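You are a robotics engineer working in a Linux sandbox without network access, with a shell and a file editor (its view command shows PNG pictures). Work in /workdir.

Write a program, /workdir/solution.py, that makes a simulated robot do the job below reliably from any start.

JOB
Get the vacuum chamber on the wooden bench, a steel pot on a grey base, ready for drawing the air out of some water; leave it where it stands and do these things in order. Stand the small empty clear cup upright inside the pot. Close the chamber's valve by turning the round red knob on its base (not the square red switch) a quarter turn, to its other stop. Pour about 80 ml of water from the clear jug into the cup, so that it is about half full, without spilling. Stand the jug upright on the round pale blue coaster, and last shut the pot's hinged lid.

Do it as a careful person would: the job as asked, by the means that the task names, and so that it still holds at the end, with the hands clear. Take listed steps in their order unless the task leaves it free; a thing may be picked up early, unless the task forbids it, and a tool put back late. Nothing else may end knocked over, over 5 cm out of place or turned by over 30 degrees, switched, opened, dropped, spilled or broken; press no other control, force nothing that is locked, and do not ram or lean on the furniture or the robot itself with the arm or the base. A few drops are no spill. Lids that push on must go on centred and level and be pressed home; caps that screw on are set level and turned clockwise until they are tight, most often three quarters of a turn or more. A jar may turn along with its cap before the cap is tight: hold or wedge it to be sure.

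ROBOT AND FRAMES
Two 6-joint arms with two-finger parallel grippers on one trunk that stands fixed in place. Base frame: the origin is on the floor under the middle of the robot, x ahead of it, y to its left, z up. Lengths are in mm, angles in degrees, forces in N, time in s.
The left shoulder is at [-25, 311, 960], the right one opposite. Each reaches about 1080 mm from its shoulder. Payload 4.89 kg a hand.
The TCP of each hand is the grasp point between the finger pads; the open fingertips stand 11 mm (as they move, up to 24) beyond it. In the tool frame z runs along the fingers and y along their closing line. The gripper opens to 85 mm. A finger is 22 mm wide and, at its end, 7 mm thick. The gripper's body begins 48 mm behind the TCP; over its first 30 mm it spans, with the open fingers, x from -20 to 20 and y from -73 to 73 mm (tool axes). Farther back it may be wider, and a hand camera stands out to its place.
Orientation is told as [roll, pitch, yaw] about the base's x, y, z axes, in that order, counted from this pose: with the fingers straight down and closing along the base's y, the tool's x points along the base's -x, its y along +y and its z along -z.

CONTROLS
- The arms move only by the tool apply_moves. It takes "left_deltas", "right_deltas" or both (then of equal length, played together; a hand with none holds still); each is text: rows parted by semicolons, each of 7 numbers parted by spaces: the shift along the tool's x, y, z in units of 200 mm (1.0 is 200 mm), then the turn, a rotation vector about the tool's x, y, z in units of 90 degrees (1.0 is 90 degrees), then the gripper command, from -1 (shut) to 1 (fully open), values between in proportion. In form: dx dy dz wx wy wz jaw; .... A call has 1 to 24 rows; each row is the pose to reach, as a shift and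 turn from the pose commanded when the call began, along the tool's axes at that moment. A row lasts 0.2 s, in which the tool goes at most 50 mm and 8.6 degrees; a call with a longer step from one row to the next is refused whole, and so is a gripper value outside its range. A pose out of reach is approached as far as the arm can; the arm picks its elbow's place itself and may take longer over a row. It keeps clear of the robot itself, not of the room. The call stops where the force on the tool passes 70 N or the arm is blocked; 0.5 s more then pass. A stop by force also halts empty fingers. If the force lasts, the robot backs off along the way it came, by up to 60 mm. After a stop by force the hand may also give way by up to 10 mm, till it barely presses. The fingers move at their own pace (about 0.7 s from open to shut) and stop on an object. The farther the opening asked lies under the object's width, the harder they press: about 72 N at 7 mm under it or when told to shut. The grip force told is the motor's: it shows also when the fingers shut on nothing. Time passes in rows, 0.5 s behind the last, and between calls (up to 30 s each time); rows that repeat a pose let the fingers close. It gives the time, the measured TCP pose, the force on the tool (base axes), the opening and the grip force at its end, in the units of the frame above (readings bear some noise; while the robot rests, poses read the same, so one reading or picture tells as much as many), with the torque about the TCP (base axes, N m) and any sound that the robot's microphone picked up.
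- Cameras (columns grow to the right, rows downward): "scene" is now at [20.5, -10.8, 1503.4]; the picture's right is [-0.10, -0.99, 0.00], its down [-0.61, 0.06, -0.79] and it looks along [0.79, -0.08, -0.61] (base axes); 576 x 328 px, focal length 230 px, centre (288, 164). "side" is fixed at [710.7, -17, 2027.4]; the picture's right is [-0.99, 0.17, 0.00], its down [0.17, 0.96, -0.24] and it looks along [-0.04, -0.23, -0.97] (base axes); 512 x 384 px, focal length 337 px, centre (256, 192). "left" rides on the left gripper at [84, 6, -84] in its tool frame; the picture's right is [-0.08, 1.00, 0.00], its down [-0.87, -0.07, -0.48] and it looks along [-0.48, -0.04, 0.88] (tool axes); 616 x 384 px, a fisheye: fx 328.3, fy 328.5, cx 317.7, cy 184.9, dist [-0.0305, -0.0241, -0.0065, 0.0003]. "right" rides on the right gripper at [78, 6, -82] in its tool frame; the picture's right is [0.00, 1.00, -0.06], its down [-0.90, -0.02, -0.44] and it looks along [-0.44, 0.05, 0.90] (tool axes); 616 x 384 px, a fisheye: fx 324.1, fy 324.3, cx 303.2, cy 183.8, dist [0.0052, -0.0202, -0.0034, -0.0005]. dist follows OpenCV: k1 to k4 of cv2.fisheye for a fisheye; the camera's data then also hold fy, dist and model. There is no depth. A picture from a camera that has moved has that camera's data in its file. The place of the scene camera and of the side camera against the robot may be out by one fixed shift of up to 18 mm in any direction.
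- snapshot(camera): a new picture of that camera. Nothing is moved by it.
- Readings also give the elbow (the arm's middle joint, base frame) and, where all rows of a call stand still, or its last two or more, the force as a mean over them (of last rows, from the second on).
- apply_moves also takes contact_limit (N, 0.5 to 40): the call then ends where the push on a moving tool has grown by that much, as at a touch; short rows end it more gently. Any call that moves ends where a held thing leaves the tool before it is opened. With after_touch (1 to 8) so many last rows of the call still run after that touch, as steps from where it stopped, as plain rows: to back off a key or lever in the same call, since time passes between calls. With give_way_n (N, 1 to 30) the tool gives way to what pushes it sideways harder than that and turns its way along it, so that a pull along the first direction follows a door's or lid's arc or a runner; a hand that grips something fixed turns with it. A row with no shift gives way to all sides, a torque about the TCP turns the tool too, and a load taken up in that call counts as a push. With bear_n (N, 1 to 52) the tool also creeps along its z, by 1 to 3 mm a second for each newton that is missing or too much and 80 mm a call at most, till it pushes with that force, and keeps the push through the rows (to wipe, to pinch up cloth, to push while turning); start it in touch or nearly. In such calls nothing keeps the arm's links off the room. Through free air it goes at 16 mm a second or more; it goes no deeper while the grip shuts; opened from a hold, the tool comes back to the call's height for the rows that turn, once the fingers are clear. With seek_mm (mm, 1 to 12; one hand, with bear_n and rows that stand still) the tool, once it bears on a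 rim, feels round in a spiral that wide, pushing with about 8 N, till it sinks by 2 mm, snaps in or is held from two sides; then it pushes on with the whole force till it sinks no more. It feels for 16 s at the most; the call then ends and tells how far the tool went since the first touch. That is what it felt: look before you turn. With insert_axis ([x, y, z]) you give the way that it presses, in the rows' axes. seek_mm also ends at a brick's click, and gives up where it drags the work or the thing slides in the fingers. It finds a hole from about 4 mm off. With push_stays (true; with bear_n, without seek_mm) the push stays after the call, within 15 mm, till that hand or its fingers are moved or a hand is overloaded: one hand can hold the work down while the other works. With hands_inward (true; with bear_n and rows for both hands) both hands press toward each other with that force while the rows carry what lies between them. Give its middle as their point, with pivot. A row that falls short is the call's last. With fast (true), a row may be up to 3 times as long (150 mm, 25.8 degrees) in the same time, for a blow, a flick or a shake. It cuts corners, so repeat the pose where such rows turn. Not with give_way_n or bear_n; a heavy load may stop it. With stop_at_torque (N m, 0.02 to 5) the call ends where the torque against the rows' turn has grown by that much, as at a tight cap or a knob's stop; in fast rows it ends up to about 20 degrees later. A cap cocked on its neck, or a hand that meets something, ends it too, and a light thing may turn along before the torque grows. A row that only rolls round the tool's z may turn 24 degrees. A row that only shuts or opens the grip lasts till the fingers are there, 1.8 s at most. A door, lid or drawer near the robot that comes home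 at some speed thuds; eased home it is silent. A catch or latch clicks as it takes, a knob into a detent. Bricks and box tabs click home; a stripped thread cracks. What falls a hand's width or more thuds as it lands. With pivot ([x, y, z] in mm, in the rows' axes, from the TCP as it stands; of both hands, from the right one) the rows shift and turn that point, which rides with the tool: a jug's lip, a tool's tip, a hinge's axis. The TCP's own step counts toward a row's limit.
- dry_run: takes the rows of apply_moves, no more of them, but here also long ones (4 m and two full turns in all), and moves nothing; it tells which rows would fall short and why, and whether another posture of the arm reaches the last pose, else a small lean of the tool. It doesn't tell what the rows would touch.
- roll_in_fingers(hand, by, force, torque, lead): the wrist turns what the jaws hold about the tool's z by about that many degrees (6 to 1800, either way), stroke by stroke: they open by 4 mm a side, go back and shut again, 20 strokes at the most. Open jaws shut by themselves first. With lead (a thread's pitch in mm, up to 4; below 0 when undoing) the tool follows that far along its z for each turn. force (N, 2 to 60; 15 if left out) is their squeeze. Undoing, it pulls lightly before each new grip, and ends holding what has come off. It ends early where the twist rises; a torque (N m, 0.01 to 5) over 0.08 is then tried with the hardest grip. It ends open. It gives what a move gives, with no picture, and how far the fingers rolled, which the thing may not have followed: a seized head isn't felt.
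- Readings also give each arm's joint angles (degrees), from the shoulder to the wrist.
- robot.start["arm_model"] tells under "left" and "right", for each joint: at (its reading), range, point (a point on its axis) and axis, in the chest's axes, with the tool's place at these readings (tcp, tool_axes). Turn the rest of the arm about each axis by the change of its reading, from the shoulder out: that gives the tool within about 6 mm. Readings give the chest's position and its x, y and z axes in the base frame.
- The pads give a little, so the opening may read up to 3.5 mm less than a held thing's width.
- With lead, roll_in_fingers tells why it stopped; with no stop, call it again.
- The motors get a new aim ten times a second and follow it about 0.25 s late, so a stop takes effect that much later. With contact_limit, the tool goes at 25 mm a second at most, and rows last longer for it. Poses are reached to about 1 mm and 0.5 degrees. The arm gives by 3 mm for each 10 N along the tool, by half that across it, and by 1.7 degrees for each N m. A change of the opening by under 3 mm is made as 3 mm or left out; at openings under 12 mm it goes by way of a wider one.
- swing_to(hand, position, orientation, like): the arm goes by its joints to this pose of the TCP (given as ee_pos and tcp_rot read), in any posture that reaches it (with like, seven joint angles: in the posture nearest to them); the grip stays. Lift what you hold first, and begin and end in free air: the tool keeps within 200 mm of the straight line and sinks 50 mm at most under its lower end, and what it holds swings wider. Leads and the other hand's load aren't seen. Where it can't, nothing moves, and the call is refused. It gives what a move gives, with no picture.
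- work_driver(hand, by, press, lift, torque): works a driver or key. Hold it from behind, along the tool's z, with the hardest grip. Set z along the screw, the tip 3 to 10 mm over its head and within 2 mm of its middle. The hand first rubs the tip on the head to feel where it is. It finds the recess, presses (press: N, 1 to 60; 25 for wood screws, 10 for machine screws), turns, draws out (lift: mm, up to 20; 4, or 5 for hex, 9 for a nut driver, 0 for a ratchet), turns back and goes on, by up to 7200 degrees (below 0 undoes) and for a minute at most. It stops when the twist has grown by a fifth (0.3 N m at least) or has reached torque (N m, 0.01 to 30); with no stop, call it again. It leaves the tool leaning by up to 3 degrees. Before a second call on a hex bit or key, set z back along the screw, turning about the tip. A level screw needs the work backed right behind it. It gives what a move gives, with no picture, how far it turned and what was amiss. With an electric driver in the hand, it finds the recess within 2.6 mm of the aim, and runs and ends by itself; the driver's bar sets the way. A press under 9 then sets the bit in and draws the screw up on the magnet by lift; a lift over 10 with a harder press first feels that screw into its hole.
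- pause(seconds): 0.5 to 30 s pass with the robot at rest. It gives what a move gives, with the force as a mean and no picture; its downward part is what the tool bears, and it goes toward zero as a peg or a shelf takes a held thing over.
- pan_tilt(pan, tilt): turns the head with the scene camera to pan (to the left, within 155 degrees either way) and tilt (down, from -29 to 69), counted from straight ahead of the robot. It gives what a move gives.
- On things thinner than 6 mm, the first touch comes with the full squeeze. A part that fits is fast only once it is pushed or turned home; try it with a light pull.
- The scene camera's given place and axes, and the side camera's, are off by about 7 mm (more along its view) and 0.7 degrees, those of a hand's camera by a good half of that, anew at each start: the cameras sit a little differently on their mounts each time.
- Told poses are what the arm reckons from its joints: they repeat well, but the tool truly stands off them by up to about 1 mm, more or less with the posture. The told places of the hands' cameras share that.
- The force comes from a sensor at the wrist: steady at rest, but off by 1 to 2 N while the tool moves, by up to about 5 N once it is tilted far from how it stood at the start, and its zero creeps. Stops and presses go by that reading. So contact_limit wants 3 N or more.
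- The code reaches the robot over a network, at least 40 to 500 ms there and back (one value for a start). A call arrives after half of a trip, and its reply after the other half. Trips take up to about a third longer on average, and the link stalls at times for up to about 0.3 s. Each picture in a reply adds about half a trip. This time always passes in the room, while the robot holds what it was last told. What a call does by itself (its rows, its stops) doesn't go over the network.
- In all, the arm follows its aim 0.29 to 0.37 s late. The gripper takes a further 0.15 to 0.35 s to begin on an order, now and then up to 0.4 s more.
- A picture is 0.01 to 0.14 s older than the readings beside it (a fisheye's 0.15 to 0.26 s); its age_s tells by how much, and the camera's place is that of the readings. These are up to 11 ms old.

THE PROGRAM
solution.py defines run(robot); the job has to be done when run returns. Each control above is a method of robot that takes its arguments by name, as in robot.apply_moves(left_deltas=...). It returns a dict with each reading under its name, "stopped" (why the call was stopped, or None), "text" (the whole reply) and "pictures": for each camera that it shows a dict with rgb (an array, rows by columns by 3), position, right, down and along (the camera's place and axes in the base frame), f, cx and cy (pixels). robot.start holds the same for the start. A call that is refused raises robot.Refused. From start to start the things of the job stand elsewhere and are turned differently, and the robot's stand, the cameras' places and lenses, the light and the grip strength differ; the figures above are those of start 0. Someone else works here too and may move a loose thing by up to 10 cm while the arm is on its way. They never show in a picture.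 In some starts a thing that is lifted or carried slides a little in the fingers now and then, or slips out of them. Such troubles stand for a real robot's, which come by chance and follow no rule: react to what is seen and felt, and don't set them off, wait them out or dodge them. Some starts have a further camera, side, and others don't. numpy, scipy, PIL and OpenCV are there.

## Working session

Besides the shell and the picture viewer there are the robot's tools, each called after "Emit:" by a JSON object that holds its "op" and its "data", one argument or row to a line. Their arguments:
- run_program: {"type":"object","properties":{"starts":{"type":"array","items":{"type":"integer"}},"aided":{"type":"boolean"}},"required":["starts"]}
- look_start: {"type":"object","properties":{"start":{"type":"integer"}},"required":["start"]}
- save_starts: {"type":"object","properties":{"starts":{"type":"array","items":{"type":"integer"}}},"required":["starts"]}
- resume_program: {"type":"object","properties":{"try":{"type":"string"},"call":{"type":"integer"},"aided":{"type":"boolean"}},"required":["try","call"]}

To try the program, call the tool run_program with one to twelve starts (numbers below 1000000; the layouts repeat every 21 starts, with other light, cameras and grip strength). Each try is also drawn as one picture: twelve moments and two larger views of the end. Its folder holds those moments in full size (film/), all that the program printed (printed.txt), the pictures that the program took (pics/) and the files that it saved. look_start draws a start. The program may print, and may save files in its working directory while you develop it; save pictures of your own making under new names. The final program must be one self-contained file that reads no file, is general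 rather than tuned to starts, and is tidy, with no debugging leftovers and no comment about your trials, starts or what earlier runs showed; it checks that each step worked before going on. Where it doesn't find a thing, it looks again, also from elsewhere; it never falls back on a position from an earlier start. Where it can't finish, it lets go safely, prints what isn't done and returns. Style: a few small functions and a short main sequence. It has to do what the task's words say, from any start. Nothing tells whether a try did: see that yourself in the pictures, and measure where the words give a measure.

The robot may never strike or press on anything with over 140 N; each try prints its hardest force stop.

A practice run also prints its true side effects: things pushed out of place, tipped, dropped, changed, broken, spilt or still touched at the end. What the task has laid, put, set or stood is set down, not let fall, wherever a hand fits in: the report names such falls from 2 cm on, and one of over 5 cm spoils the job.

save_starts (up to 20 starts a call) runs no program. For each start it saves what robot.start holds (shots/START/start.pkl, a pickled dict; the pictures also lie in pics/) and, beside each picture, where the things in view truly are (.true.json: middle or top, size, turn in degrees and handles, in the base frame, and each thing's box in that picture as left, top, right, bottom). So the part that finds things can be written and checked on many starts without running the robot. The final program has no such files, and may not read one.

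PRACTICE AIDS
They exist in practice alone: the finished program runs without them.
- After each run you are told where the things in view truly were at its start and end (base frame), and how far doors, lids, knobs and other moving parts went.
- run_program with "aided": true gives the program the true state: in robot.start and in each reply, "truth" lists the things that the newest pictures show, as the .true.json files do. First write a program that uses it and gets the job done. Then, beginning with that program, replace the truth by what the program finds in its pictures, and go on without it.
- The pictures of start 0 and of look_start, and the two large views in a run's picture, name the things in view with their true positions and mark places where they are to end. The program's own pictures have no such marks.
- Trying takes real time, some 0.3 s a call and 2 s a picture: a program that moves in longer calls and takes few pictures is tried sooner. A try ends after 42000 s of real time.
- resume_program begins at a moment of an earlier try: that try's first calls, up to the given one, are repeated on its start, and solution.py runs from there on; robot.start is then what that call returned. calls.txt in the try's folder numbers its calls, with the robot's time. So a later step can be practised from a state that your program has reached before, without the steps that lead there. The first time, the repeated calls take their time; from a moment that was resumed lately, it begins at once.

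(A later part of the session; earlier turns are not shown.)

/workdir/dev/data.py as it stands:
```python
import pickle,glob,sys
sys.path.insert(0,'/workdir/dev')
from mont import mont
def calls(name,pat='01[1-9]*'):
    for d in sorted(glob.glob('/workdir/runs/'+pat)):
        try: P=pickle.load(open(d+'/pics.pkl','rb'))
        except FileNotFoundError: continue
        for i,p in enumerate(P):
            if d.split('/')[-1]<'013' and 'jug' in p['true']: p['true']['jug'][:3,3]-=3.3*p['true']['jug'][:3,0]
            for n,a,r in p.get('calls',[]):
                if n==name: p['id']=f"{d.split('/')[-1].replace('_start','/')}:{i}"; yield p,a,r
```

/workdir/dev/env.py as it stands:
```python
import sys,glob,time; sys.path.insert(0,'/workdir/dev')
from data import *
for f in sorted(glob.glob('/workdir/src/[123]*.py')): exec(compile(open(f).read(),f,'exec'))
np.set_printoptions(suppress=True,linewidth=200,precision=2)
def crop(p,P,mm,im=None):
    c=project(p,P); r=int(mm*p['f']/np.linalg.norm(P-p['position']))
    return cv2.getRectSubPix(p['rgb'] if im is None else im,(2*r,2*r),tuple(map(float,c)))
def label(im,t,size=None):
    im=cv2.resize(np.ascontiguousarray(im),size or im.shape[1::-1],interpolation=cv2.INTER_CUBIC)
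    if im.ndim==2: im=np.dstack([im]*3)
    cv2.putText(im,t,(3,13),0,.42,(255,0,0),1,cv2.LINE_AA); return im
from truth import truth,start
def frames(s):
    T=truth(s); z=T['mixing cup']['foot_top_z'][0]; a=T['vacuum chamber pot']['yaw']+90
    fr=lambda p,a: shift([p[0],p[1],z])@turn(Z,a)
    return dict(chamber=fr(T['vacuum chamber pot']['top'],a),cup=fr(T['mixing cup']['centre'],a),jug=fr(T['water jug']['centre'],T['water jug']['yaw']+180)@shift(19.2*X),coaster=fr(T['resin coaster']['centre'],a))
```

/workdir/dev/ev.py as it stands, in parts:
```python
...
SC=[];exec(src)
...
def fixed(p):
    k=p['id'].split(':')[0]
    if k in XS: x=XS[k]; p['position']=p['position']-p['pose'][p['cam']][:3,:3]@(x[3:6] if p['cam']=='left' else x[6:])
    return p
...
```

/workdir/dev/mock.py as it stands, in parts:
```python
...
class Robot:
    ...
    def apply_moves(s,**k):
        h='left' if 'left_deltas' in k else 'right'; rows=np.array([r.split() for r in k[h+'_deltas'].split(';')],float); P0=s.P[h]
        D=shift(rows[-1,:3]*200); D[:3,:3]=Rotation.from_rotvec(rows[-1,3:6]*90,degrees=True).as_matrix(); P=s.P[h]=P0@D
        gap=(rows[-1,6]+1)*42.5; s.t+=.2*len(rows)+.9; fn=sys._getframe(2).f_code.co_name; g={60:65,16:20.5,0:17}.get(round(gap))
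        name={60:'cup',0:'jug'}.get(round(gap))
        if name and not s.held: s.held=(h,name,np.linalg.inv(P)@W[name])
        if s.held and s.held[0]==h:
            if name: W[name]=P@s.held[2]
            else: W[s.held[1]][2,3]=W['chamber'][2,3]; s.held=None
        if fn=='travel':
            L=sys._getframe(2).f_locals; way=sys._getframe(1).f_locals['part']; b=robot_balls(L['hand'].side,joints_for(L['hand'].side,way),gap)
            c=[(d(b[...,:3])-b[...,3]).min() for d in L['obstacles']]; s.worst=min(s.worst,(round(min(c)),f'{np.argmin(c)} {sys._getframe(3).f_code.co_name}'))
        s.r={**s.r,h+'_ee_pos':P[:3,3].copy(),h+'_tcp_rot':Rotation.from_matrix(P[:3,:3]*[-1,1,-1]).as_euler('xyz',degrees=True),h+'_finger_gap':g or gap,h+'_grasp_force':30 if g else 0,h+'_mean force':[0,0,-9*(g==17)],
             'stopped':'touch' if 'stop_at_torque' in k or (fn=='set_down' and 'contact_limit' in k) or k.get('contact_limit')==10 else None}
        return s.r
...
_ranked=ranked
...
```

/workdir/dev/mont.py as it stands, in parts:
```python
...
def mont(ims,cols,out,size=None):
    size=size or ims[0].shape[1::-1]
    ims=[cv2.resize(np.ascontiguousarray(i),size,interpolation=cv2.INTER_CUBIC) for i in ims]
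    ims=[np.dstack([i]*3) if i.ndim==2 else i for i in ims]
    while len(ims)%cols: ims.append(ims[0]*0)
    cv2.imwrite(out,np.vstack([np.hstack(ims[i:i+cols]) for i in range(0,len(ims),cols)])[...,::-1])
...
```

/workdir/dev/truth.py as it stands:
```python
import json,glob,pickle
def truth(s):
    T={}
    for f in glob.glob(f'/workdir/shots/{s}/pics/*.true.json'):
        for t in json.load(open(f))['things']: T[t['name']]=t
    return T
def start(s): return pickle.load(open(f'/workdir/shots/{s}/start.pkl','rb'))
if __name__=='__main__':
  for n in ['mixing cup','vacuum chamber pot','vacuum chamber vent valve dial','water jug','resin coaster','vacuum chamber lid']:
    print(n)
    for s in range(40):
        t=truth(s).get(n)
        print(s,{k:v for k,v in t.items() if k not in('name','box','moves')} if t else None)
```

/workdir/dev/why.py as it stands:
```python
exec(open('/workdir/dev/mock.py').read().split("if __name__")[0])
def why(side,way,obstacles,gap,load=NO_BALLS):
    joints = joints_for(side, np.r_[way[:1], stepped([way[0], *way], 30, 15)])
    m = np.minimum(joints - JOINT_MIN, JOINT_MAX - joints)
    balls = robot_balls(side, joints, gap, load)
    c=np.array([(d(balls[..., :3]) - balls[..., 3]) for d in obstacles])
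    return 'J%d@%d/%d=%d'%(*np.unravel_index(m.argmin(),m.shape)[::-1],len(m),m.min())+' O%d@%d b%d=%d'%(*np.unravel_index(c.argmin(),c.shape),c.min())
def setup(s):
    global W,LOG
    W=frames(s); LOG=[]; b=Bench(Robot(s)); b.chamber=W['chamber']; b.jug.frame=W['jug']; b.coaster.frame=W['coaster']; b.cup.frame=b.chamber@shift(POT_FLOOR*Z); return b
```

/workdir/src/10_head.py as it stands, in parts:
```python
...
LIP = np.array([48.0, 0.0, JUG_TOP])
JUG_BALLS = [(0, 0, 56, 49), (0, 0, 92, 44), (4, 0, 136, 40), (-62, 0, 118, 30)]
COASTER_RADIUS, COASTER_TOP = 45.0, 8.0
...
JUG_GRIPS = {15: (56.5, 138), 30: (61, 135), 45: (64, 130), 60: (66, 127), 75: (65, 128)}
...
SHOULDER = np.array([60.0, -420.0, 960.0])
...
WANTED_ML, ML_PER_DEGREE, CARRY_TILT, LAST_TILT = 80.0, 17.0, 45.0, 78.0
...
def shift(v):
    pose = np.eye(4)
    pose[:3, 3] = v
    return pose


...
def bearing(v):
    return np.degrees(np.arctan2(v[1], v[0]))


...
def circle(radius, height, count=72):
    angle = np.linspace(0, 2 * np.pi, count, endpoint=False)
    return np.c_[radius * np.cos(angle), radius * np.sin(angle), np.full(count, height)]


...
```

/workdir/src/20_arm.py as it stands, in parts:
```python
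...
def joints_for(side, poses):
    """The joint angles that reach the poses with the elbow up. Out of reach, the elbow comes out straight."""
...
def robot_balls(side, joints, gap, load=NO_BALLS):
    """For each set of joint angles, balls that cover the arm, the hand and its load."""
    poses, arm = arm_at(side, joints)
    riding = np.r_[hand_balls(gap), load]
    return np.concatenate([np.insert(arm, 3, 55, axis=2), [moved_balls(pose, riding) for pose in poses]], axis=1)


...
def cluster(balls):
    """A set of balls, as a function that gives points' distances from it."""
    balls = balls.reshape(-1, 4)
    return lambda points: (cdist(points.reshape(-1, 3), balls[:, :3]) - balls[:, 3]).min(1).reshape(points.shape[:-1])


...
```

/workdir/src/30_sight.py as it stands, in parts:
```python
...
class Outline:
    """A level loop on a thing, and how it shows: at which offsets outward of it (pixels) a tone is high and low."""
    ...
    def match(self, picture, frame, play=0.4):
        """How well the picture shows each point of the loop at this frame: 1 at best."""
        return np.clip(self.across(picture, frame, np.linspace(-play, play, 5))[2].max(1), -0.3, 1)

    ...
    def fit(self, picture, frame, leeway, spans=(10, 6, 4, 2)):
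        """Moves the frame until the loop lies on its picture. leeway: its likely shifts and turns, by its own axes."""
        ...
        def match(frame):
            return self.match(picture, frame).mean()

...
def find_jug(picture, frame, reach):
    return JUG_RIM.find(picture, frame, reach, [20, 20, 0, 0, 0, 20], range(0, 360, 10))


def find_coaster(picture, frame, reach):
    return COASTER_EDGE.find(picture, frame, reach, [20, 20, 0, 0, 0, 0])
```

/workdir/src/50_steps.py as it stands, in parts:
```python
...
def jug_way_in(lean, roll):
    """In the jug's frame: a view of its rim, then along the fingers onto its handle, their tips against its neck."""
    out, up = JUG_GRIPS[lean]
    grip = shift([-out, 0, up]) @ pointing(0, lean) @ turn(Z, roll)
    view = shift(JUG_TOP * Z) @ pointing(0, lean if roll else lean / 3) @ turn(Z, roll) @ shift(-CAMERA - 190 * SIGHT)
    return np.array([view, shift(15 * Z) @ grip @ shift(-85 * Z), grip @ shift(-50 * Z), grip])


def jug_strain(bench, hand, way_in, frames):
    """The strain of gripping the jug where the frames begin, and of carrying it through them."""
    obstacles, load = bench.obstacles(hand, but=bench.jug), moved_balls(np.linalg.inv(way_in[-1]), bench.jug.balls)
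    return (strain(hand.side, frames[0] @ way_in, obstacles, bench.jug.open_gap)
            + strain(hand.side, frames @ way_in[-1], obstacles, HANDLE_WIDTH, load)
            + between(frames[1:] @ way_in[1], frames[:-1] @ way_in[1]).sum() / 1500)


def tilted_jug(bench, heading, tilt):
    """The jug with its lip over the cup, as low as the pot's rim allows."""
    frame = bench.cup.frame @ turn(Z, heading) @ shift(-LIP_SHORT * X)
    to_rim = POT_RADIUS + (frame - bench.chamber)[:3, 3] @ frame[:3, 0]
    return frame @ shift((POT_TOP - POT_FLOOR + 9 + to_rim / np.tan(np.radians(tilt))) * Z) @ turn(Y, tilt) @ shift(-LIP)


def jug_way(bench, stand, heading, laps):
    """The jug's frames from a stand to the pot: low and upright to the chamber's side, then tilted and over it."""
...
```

```bash
cd /workdir && sed -i "s/k.get('contact_limit')==10/k.get('contact_limit')==8/" dev/mock.py && sed -i 's/^JUG_GRIPS = .*/JUG_GRIPS = {15: (53.2, 138), 30: (57.7, 135), 45: (60.7, 130), 60: (62.7, 127), 75: (61.7, 128)}/; s/^LIP = .*/LIP = np.array([50.0, 0.0, JUG_TOP])/; s/(4, 0, 136, 40), (-62, 0, 118, 30)/(6, 0, 136, 40), (-59, 0, 118, 30)/; s/^POT_RADIUS, POT_TOP, POT_FLOOR = .*/POT_RADIUS, POT_TOP, POT_FLOOR = 78.0, 153.0, 56.0/' src/10_head.py && cat > dev/e7.py <<'E'
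exec(open('/workdir/dev/why.py').read())
for s in eval(sys.argv[1]):
    b=setup(s); out=[]
    def fr(h,l): return np.r_[jug_way(b,W['jug'],h,l),[tilted_jug(b,h,t) for t in (55,66,LAST_TILT)]]
    def cost(hand,lean,roll,*w): return jug_strain(b,hand,jug_way_in(lean,roll),fr(*w))
    for roll in (0,180):
        r=_ranked(cost,b.hands,JUG_GRIPS,[roll],range(-105,106,15),(0,1))
        out.append(f"roll{roll}: {len(r)} "+' '.join(sorted({o[0].name[0]+str(o[1]) for o in r}))+(' %.1f'%cost(*r[0]) if r else ''))
    print(s,'jug yaw %d'%bearing((np.linalg.inv(W['chamber'])@W['jug'])[:,0]),' | '.join(out),flush=True)
E
python3 dev/e7.py "range(0,21,2)" > dev/o1.txt & python3 dev/e7.py "range(1,21,2)" > dev/o2.txt; wait; sort -n dev/o1.txt dev/o2.txt
python3 - <<'E'
exec(open('dev/env.py').read())
P=pickle.load(open('runs/008_start13/pics.pkl','rb'))
print([(i,p['cam'],p['tag']) for i,p in enumerate(P)])
c=np.array(P[8]['truth']['mixing cup']['centre'])
mont([label(crop(P[i],c,55),str(i),(300,300)) for i in range(len(P))][:10],5,'dev/a.png')
E
```

```text
0 jug yaw -11 roll0: 18 r45 r60 r75 1.7 | roll180: 17 r15 r30 r45 r60 r75 1.7
1 jug yaw 0 roll0: 6 r75 2.1 | roll180: 16 r30 r45 r60 r75 1.7
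2 jug yaw -38 roll0: 22 l15 l30 l45 l60 l75 2.0 | roll180: 14 l15 l30 l45 l60 l75 2.0
3 jug yaw 158 roll0: 0  | roll180: 4 l15 2.1
4 jug yaw 40 roll0: 31 l15 l30 l45 l60 l75 r60 r75 1.7 | roll180: 20 l45 l60 l75 r30 r45 r60 2.7
5 jug yaw -52 roll0: 43 l15 l30 l45 r15 r30 r45 r60 1.6 | roll180: 32 l15 l30 l45 r15 r30 r45 r60 1.6
6 jug yaw -103 roll0: 22 l15 l30 l45 l60 l75 1.6 | roll180: 17 l15 l30 l45 l60 l75 1.7
7 jug yaw -88 roll0: 9 l75 2.9 | roll180: 5 l75 2.7
8 jug yaw -102 roll0: 4 l15 2.4 | roll180: 3 l15 2.6
9 jug yaw -87 roll0: 33 l15 l30 l45 l60 l75 1.5 | roll180: 22 l15 l30 l45 l60 l75 1.5
10 jug yaw 99 roll0: 14 l15 l30 l45 1.8 | roll180: 1 l45 4.1
11 jug yaw -176 roll0: 0  | roll180: 0 
12 jug yaw -88 roll0: 6 l30 l60 l75 3.0 | roll180: 5 l60 l75 2.9
13 jug yaw -116 roll0: 0  | roll180: 1 l15 2.8
14 jug yaw -89 roll0: 14 l15 l30 l45 l60 2.0 | roll180: 16 l15 l30 l45 l60 l75 2.0
15 jug yaw 149 roll0: 4 l15 2.5 | roll180: 6 l15 l30 1.9
16 jug yaw -168 roll0: 0  | roll180: 9 l15 l30 1.6
17 jug yaw -93 roll0: 10 l15 l30 l45 2.4 | roll180: 16 l15 l30 l45 l60 l75 1.8
18 jug yaw 55 roll0: 24 l15 l30 l45 l60 l75 1.7 | roll180: 1 l60 2.9
19 jug yaw -84 roll0: 9 l75 2.8 | roll180: 5 l75 2.5
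20 jug yaw -45 roll0: 27 l15 l30 l45 l60 l75 1.7 | roll180: 22 l15 l30 l45 l60 l75 1.9
[(0, 'right', 'empty'), (1, 'scene', ''), (2, 'right', np.float64(67.0)), (3, 'right', np.float64(68.5)), (4, 'right', np.float64(70.0)), (5, 'right', np.float64(71.5)), (6, 'left', ''), (7, 'right', ''), (8, 'right', '')]
```

View /workdir/dev/a.png

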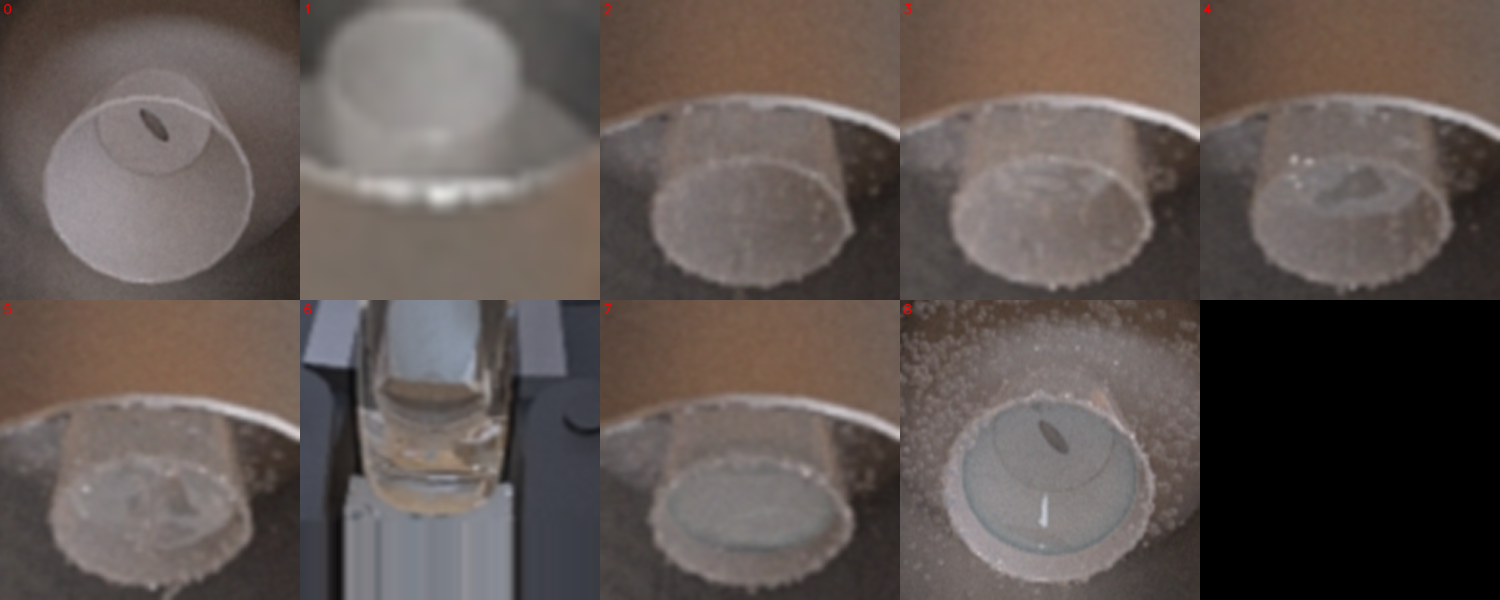

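```bash
cd /workdir && ls runs/008_start13 runs/009_start13 runs/008_start13/film; cat runs/008_start13/printed.txt | cut -c1-220 | tail -32; cat dev/e4.py; for f in runs/008_start13/*.txt runs/008_start13/*.json; do echo $f; done; python3 - <<'E'
exec(open('dev/env.py').read())
P=pickle.load(open('runs/008_start13/pics.pkl','rb'))
mont([P[i]['rgb'] for i in (2,4,6,8)],2,'dev/a.png',(862,538))
E
```

```text
runs/008_start13:
calls.txt
film
film.png
pics
pics.pkl
printed.txt
solution.py

runs/008_start13/film:
00_0s.png
01_12s.png
02_26s.png
03_32s.png
04_45s.png
05_57s.png
06_69s.png
07_82s.png
08_94s.png
09_104s.png
10_118s.png
11_132s.png

runs/009_start13:
calls.txt
film
film.png
pics
pics.pkl
printed.txt
solution.py
16.9 92.2 [-0.1, 0.1, -9.1] ([615.0, 408.0, 877.0], 0, [[645.0, 465.0, 900.0]]) ([616.0, 408.0, 896.0], 1, [[646.0, 465.0, 920.0]])
16.9 92.1 [-1.0, 0.2, -8.7] ([615.0, 408.0, 877.0], 0, [[645.0, 465.0, 900.0]]) ([615.0, 408.0, 937.0], 0, [[646.0, 465.0, 960.0]])
16.9 91.8 [-1.0, -0.3, -9.3] ([615.0, 408.0, 877.0], 0, [[645.0, 465.0, 900.0]]) ([577.0, 109.0, 946.0], 0, [[575.0, 173.0, 969.0]])
46 52.4 [-7.9, -7.48, -7.42, -7.48] [-0.06, 0.07, 0.02] ([580.0, 26.0, 1020.0], 47, [[579.0, 53.0, 1083.0]]) []
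52 57.3 [-7.9, -7.52, -7.52, -7.5] [-0.15, 0.13, 0.05] ([580.0, 26.0, 1019.0], 52, [[579.0, 47.0, 1084.0]]) []
56 62.1 [-7.7, -7.5, -7.54, -7.53] [-0.2, 0.03, 0.03] ([580.0, 25.0, 1019.0], 56, [[579.0, 42.0, 1085.0]]) []
58.0 67.0 [-7.3, -7.28, -7.29, -7.28] [-0.25, 0.07, 0.05] ([580.0, 25.0, 1019.0], 58, [[580.0, 39.0, 1086.0]]) []
59.5 72.0 [-7.0, -7.38, -7.32, -7.35] [-0.25, 0.14, 0.06] ([579.0, 24.0, 1019.0], 60, [[579.0, 37.0, 1086.0]]) []
61.0 76.8 [-7.5, -7.32, -7.31, -7.4] [-0.2, 0.14, 0.06] ([580.0, 23.0, 1020.0], 61, [[580.0, 35.0, 1088.0]]) []
62.5 81.6 [-7.7, -7.7, -7.66, -7.66] [-0.25, 0.15, 0.09] ([580.0, 23.0, 1020.0], 63, [[580.0, 32.0, 1088.0]]) []
64.0 86.5 [-7.7, -7.43, -7.51, -7.52] [-0.24, 0.1, 0.08] ([580.0, 22.0, 1021.0], 64, [[580.0, 30.0, 1088.0]]) []
65.5 91.3 [-7.5, -7.57, -7.6, -7.6] [-0.26, 0.05, 0.05] ([580.0, 21.0, 1022.0], 66, [[580.0, 27.0, 1090.0]]) []
67.0 96.1 [-7.8, -7.77, -7.66, -7.69] [-0.19, 0.16, 0.09] ([580.0, 21.0, 1022.0], 67, [[580.0, 25.0, 1091.0]]) []
68.5 101.3 [-7.6, -7.38, -7.3, -7.25] [-0.2, 0.1, 0.08] ([580.0, 20.0, 1022.0], 69, [[580.0, 22.0, 1090.0]]) []
70.0 106.7 [-6.9, -6.67, -6.63, -6.58] [-0.23, 0.14, 0.12] ([580.0, 19.0, 1023.0], 70, [[580.0, 20.0, 1091.0]]) []
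71.5 111.9 [-6.8, -6.64, -6.63, -6.58] [-0.2, 0.1, 0.1] ([580.0, 17.0, 1024.0], 71, [[579.0, 16.0, 1092.0]]) []
{'name': 'water jug', 'centre': [580.0, 17.0, 1024.0], 'size': [140.0, 95.0, 168.0], 'yaw': 93.0, 'tilt': 71, 'foot_top_z': [930.0, 1118.0], 'handles': [[579.0, 16.0, 1092.0]]} {'name': 'mixing cup', 'centre': [584.0, -9
def run(robot):
    b = Bot(robot); T = b.T
    J = lambda: (T['water jug']['centre'], T['water jug']['tilt'], T['water jug']['handles'])
    pot = np.array(T['vacuum chamber pot']['top']); cup = np.array(T['mixing cup']['centre'])
    h = 'right'
    b.move('left', [450, 400, 1250])
    b.move(h, cup + [0, 0, 120]); cup = np.array(T['mixing cup']['centre']); b.move(h, cup + [0, 0, 100]); b.move(h, cup + [0, 0, 22]); b.move(h, gap=59); b.move(h, cup + [0, 0, 220])
    b.move(h, pot + [0, 0, 200]); b.move(h, pot + [0, 0, 58]); b.move(h, gap=75); b.move(h, pot + [0, 0, 150]); b.snap('right', 'empty'); b.move(h, pot + [0, 0, 200])
    b.move('right', pot + [0, -130, 260], tool(80, 35, 0))
    h = 'left'; r, z, tilt = 65, 132, 35
    az = -88
    def pose(th, lip):
        M = turn(heading(az + 90), th)
        return lip + M @ (-heading(az) * (48 + r) + UP * (z - 168)), M @ tool(az, tilt)
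    def lip(th): return pot - heading(az) * 8 + UP * (99 + 12 + 70 / np.tan(np.radians(th)))
    for i in range(3):
        b.snap('scene')
        j = T['water jug']; hd = heading(j['yaw']); o = np.array(j['centre']) - hd * 22.5 - UP * 84
        if j['tilt'] > 3: return
        R = tool(j['yaw'] + 180, tilt); p = o + hd * r + UP * z
        b.move(h, p - R[:, 2] * 90 + UP * 50, R, gap=35); b.move(h, p - R[:, 2] * 60, R)
        b.move(h, p, R, step=15); j0 = J()
        rep = b.move(h, gap=0)
        for q in [(p + UP * 20, R), (p + UP * 60, R), pose(0, pot - heading(az) * 130 + UP * 180)]:
            rep = b.move(h, *q, step=10); print(rep['left_finger_gap'], rep['left_grasp_force'], rep['left_force'], j0, J())
            if rep['stopped']: break
        else: break
    b.move(h, *pose(40, lip(40)), ang=4, step=12)
    seen = 0
    for th in [46, 52, 56] + list(np.arange(58, 84, 1.5)):
        rep = b.path(h, [pose(th, lip(th))]); F = [rep['left_force'][2]]; snd = [k for k in rep if not k.startswith(('left', 'right', 'chest', 'head')) and k not in ('text', 'time', 'stopped', 'truth', 'pictures')]
        if th > 66: b.snap('right', th)
        F += [b.note(robot.pause(seconds=0.5))['left_mean force'][2] for i in range(3)]
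        print(th, rep['time'], F, rep['left_wrist_torque'], J(), snd)
        if seen or F[3] - F[1] > 0.06: seen += 1
        if seen > 3: break
    b.snap('left'); print(T['water jug'], T['mixing cup'])
    for th in [th - 3, 60, 50, 40]:
        b.move(h, *pose(th, lip(th)), ang=3)
    b.move(h, *pose(0, pot - heading(az) * 130 + UP * 200), ang=4, step=12); b.snap('right')
    b.move('right', pot + [0, 0, 150], tool(0, 0, 0)); b.snap('right')
    b.dump()
runs/008_start13/calls.txt
runs/008_start13/printed.txt
runs/008_start13/*.json
```

View /workdir/dev/a.png

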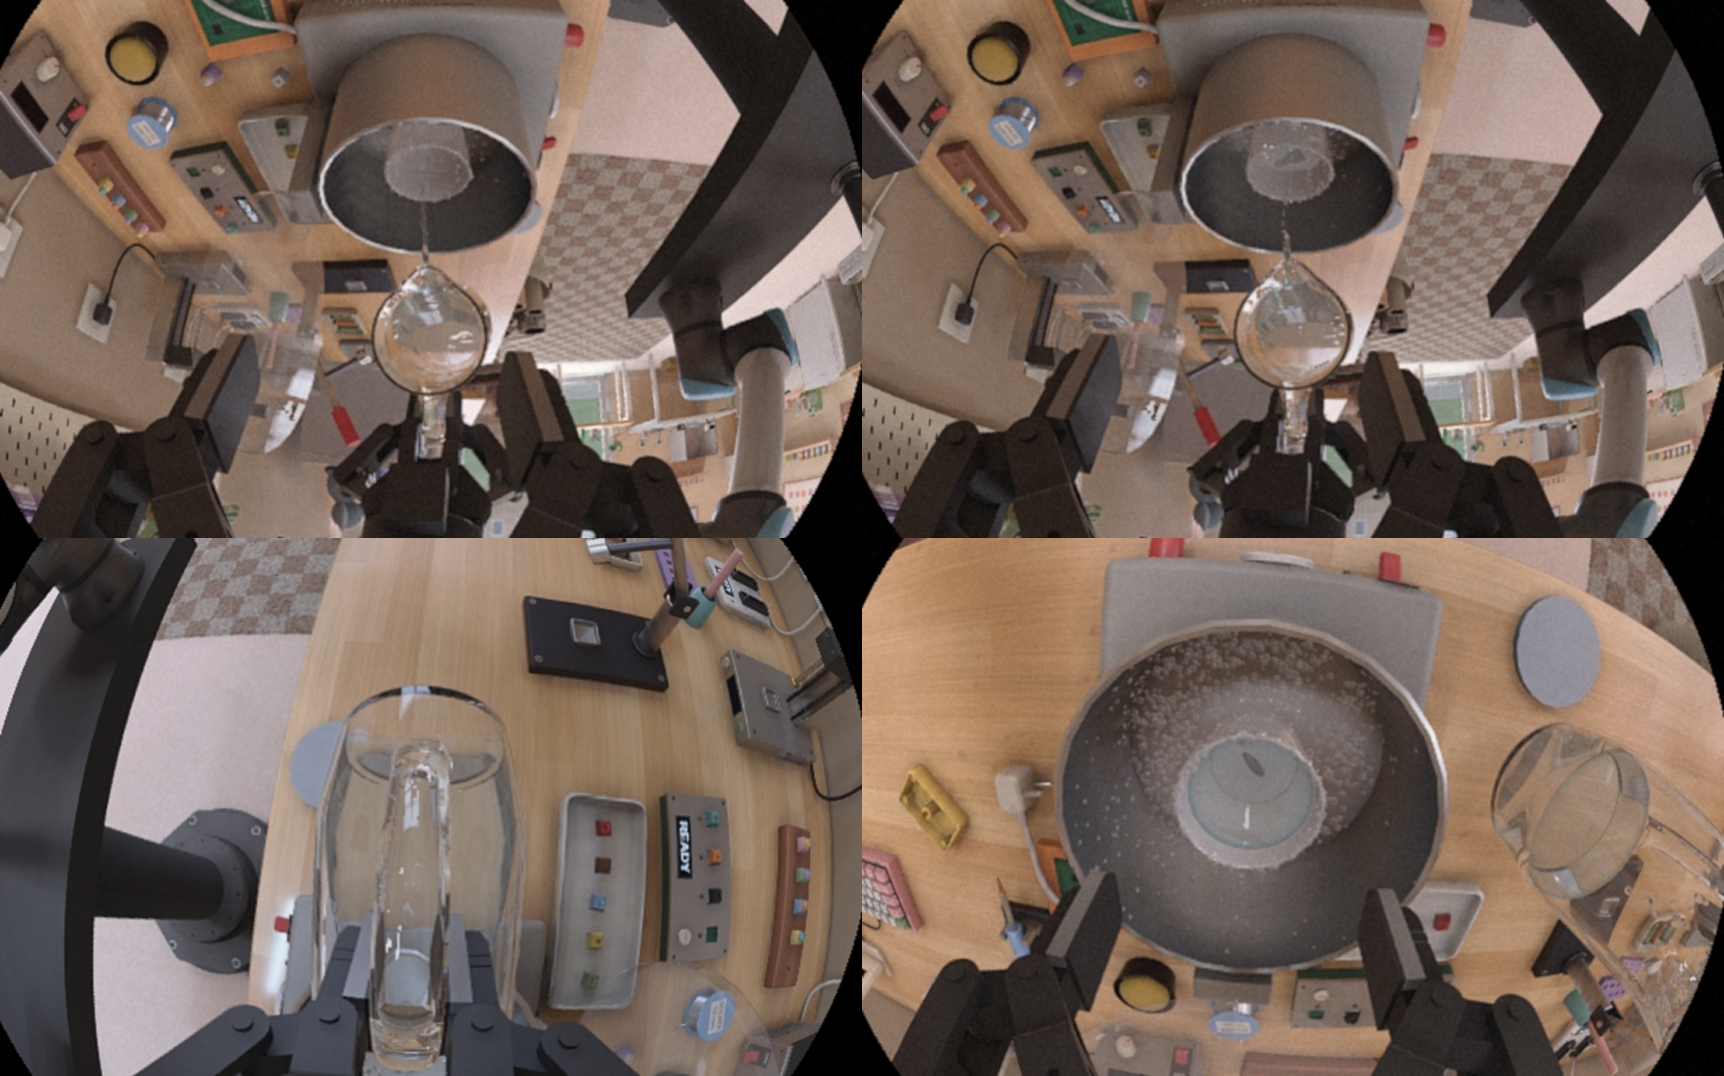

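```bash
cd /workdir && grep -h "body\|itself\|reach" runs/01[12]*/log.txt | cut -c1-260; python3 - <<'E'
exec(open('dev/env.py').read())
import re
R=[]
for d in sorted(glob.glob('runs/01[12]*')):
  for l in open(d+'/log.txt'):
    m=re.match(r"(\d+) t=(\S+) \S+ (\S+) ([lr]) .*?(\[.*?\]) (\[.*?\]) F(\[.*?\]) gap (\S+)/(\S+)",l)
    if not m: continue
    P=shift(eval(m[5])); P[:3,:3]=Rotation.from_euler('xyz',eval(m[6]),degrees=True).as_matrix()*[-1,1,-1]; side=1 if m[4]=='r' else -1
    j=joints_for(side,P[None]); b=robot_balls(side,j,float(m[8]))[0]
    base=np.array([[*(SHOULDER*[1,side,1]-k*Z),65] for k in (0,60,120)])
    d1=(cluster(base)(b[11:,:3])-b[11:,3]); d2=(cluster(b[:5])(b[14:,:3])-b[14:,3]); d3=(cluster(b[7:13])(b[17:,:3])-b[17:,3])
    R.append((min(d1.min(),d2.min(),d3.min()),d[5:],m[1],j[0].round(),d1.min().round(),d1.argmin()+11,d2.min().round(),d2.argmin()+14,d3.min().round(),d3.argmin()+17,(b[:18,2]-55).min().round(),'STOP' if 'body' in l else ''))
R.sort(key=lambda r:r[0])
for r in R[:8]+[r for r in R if r[-1]]: print(*r[1:])
E
```

```text
89 t=211.0 (6s) pour_water>carry l  [517.3, 293.5, 965.5] [-0.1, -74.6, 66.2] F[2.0, 0.8, -6.8] gap 16.8/81.3 {'left hand out of reach, approached as far as the arm can': "row 9 (row 9: the arm would meet the robot's body; short by 10.0 mm and 5.0 degrees)"}  
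103 t=246.7 (6s) pour_water>carry l  [516.6, 294.6, 964.8] [1.1, -74.6, 65.3] F[2.4, 0.3, -6.9] gap 16.4/82.0 {'left hand out of reach, approached as far as the arm can': "row 9 (row 9: the arm would meet the robot's body; short by 12.0 mm and 6.0 degrees)"}  
117 t=282.0 (6s) pour_water>carry l  [516.3, 296.1, 965.4] [0.5, -74.8, 66.1] F[2.3, 1.1, -6.8] gap 16.4/82.3 {'left hand out of reach, approached as far as the arm can': "row 9 (row 9: the arm would meet the robot's body; short by 12.0 mm and 6.0 degrees)"}  
131 t=316.4 (6s) pour_water>carry l  [517.1, 292.7, 965.1] [0.5, -74.9, 65.7] F[2.1, 0.6, -7.1] gap 16.4/82.6 {'left hand out of reach, approached as far as the arm can': "row 9 (row 9: the arm would meet the robot's body; short by 10.0 mm and 5.0 degrees)"}  
012_start32 81 [ 22.  28.  92.  55. 142. -19.] 348.0 18 293.0 15 -5.0 31 905.0 
012_start32 92 [ 27.  24.  99.  62. 148. 155.] 343.0 11 276.0 15 34.0 33 905.0 
012_start32 106 [ 28.  23. 100.  63. 148. 155.] 339.0 11 273.0 15 34.0 33 905.0 
012_start32 120 [ 27.  23. 100.  63. 149. 154.] 338.0 11 273.0 15 34.0 33 905.0 
012_start32 134 [ 28.  24.  99.  63. 148. 154.] 341.0 11 274.0 15 35.0 33 905.0 
012_start32 86 [ 27.  27. 101.  67. 147. 156.] 335.0 11 270.0 15 37.0 33 905.0 
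012_start32 114 [ 27.  27. 102.  68. 148. 155.] 331.0 11 268.0 15 38.0 33 905.0 
012_start32 100 [ 28.  27. 102.  68. 148. 155.] 330.0 11 267.0 15 38.0 33 905.0 
012_start32 131 [ 28.  19. 123. 128. 164. 104.] 240.0 11 205.0 15 59.0 33 905.0 STOP
012_start32 117 [ 27.  19. 123. 128. 164. 104.] 239.0 11 205.0 15 60.0 33 905.0 STOP
012_start32 89 [ 27.  19. 123. 129. 164. 103.] 239.0 11 205.0 15 60.0 33 905.0 STOP
012_start32 103 [ 27.  19. 123. 128. 164. 104.] 239.0 11 205.0 15 60.0 33 905.0 STOP
```

```bash
cd /workdir && python3 - <<'E'
__name__='x'
exec(open('dev/ev.py').read())
W=lambda r,z:Outline(circle(r,z),(-1,0.5,0.5),0.05,(-1.6,),(1.6,))
for p,a,r in calls('find_jug'):
    fixed(p)
    if 'stand_jug>locate' in p['tag']:
        T=p['true']['coaster']; find_coaster(p,T,130)
        print(p['id'],a[1],'coaster',[(round(m,2),(F-T)[:2,3].round(1)) for m,F in SC[:2]])
    if p['id'].endswith(':8'):
        F=find_jug(p,p['true']['jug'],50); O=W(45,65); G=O.fit(p,F,[0.3,0.3,30,0,0,0]); print('      ',p['id'],'level',round(65+(G-F)[2,3],1),O.match(p,G).mean().round(2))
E
```

```text
       011/0:8 level 57.2 0.75
011/0:20 250 coaster [(np.float64(0.51), array([10.7, 14.5])), (np.float64(0.36), array([  33.3, -113.6]))]
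011/0:21 130 coaster [(np.float64(0.3), array([11.3,  3.8])), (np.float64(0.15), array([  30.7, -130.2]))]
       011/14:8 level 52.3 0.8
011/14:20 250 coaster [(np.float64(0.39), array([ -6.1, -18.7])), (np.float64(0.31), array([-135.6,   -0.5]))]
011/14:21 130 coaster [(np.float64(0.44), array([-2.2, -2.6])), (np.float64(0.27), array([-29.4,  13.4]))]
       011/4:8 level 89.8 0.9
011/4:20 250 coaster [(np.float64(0.71), array([-5.4, -6.1])), (np.float64(0.23), array([-95.1, -78.4]))]
011/4:21 130 coaster [(np.float64(0.44), array([-7.9, -2.1])), (np.float64(0.37), array([10.4,  2.9]))]
       012/22:8 level 53.2 0.94
012/22:23 250 coaster [(np.float64(0.57), array([10.6, -6.1])), (np.float64(0.15), array([ -55.2, -120.9]))]
012/22:24 130 coaster [(np.float64(0.3), array([ 5.1, -1.6])), (np.float64(0.23), array([-3.3, 19.2]))]
       012/23:8 level 49.3 0.94
012/23:20 250 coaster [(np.float64(0.35), array([ -2.8, -21.4])), (np.float64(0.3), array([-132.7,  -38. ]))]
012/23:21 130 coaster [(np.float64(0.32), array([ 1. , -3.5])), (np.float64(0.3), array([ -7.3, -31.5]))]
       012/24:8 level 53.3 0.95
012/24:20 250 coaster [(np.float64(0.62), array([1.5, 8.5])), (np.float64(0.15), array([ -36.5, -124.7]))]
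012/24:21 130 coaster [(np.float64(0.3), array([ 3.3, 14.3])), (np.float64(0.2), array([ 3.9, 47.5]))]
       012/26:8 level 49.8 0.91
012/26:20 250 coaster [(np.float64(0.4), array([-8.8, -6.4])), (np.float64(0.26), array([ -48.9, -117.4]))]
012/26:21 130 coaster [(np.float64(0.42), array([-0.7, -1.7])), (np.float64(0.26), array([-3.1,  4.5]))]
       012/27:8 level 68.6 0.88
012/27:20 250 coaster [(np.float64(0.54), array([-0.5,  9.4])), (np.float64(0.25), array([111.4, -46.4]))]
012/27:21 130 coaster [(np.float64(0.3), array([109.4, -49. ])), (np.float64(0.28), array([ 3.7, 13.4]))]
       012/28:8 level 58.0 0.75
012/28:20 250 coaster [(np.float64(0.7), array([6. , 7.7])), (np.float64(0.16), array([ -45.5, -133.2]))]
012/28:21 130 coaster [(np.float64(0.33), array([12.,  9.])), (np.float64(0.2), array([-0.2, 32.4]))]
       012/29:8 level 49.9 0.87
012/29:20 250 coaster [(np.float64(0.51), array([0.7, 1.4])), (np.float64(0.42), array([ -8. , -27.1]))]
012/29:21 130 coaster [(np.float64(0.39), array([ 1.1, -3.6])), (np.float64(0.26), array([-23.8, -13. ]))]
012/29:23 250 coaster [(np.float64(0.48), array([-6.2, -7.1])), (np.float64(0.26), array([-95.1,  51.9]))]
012/29:24 130 coaster [(np.float64(0.41), array([ 2.8, -1.8])), (np.float64(0.2), array([-85.4, 102.3]))]
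       012/31:8 level 69.2 0.85
012/31:20 250 coaster [(np.float64(0.44), array([  4.1, -13.7])), (np.float64(0.23), array([ -21.8, -123.5]))]
012/31:21 130 coaster [(np.float64(0.35), array([-5.4,  1.6])), (np.float64(0.25), array([18.2, -7.8]))]
       012/32:8 level 65.0 0.8
       012/33:8 level 77.1 0.79
012/33:20 250 coaster [(np.float64(0.67), array([ 3.2, -3.4])), (np.float64(0.18), array([-130.5,  -32.3]))]
012/33:21 130 coaster [(np.float64(0.27), array([  2.4, -27.6])), (np.float64(0.27), array([-0.3,  0.2]))]
012/33:23 250 coaster [(np.float64(0.5), array([ 2.8, -8.5])), (np.float64(0.18), array([-118.8,  -41.9]))]
012/33:24 130 coaster [(np.float64(0.3), array([4.1, 5. ])), (np.float64(0.2), array([-92.3, -41.3]))]
```

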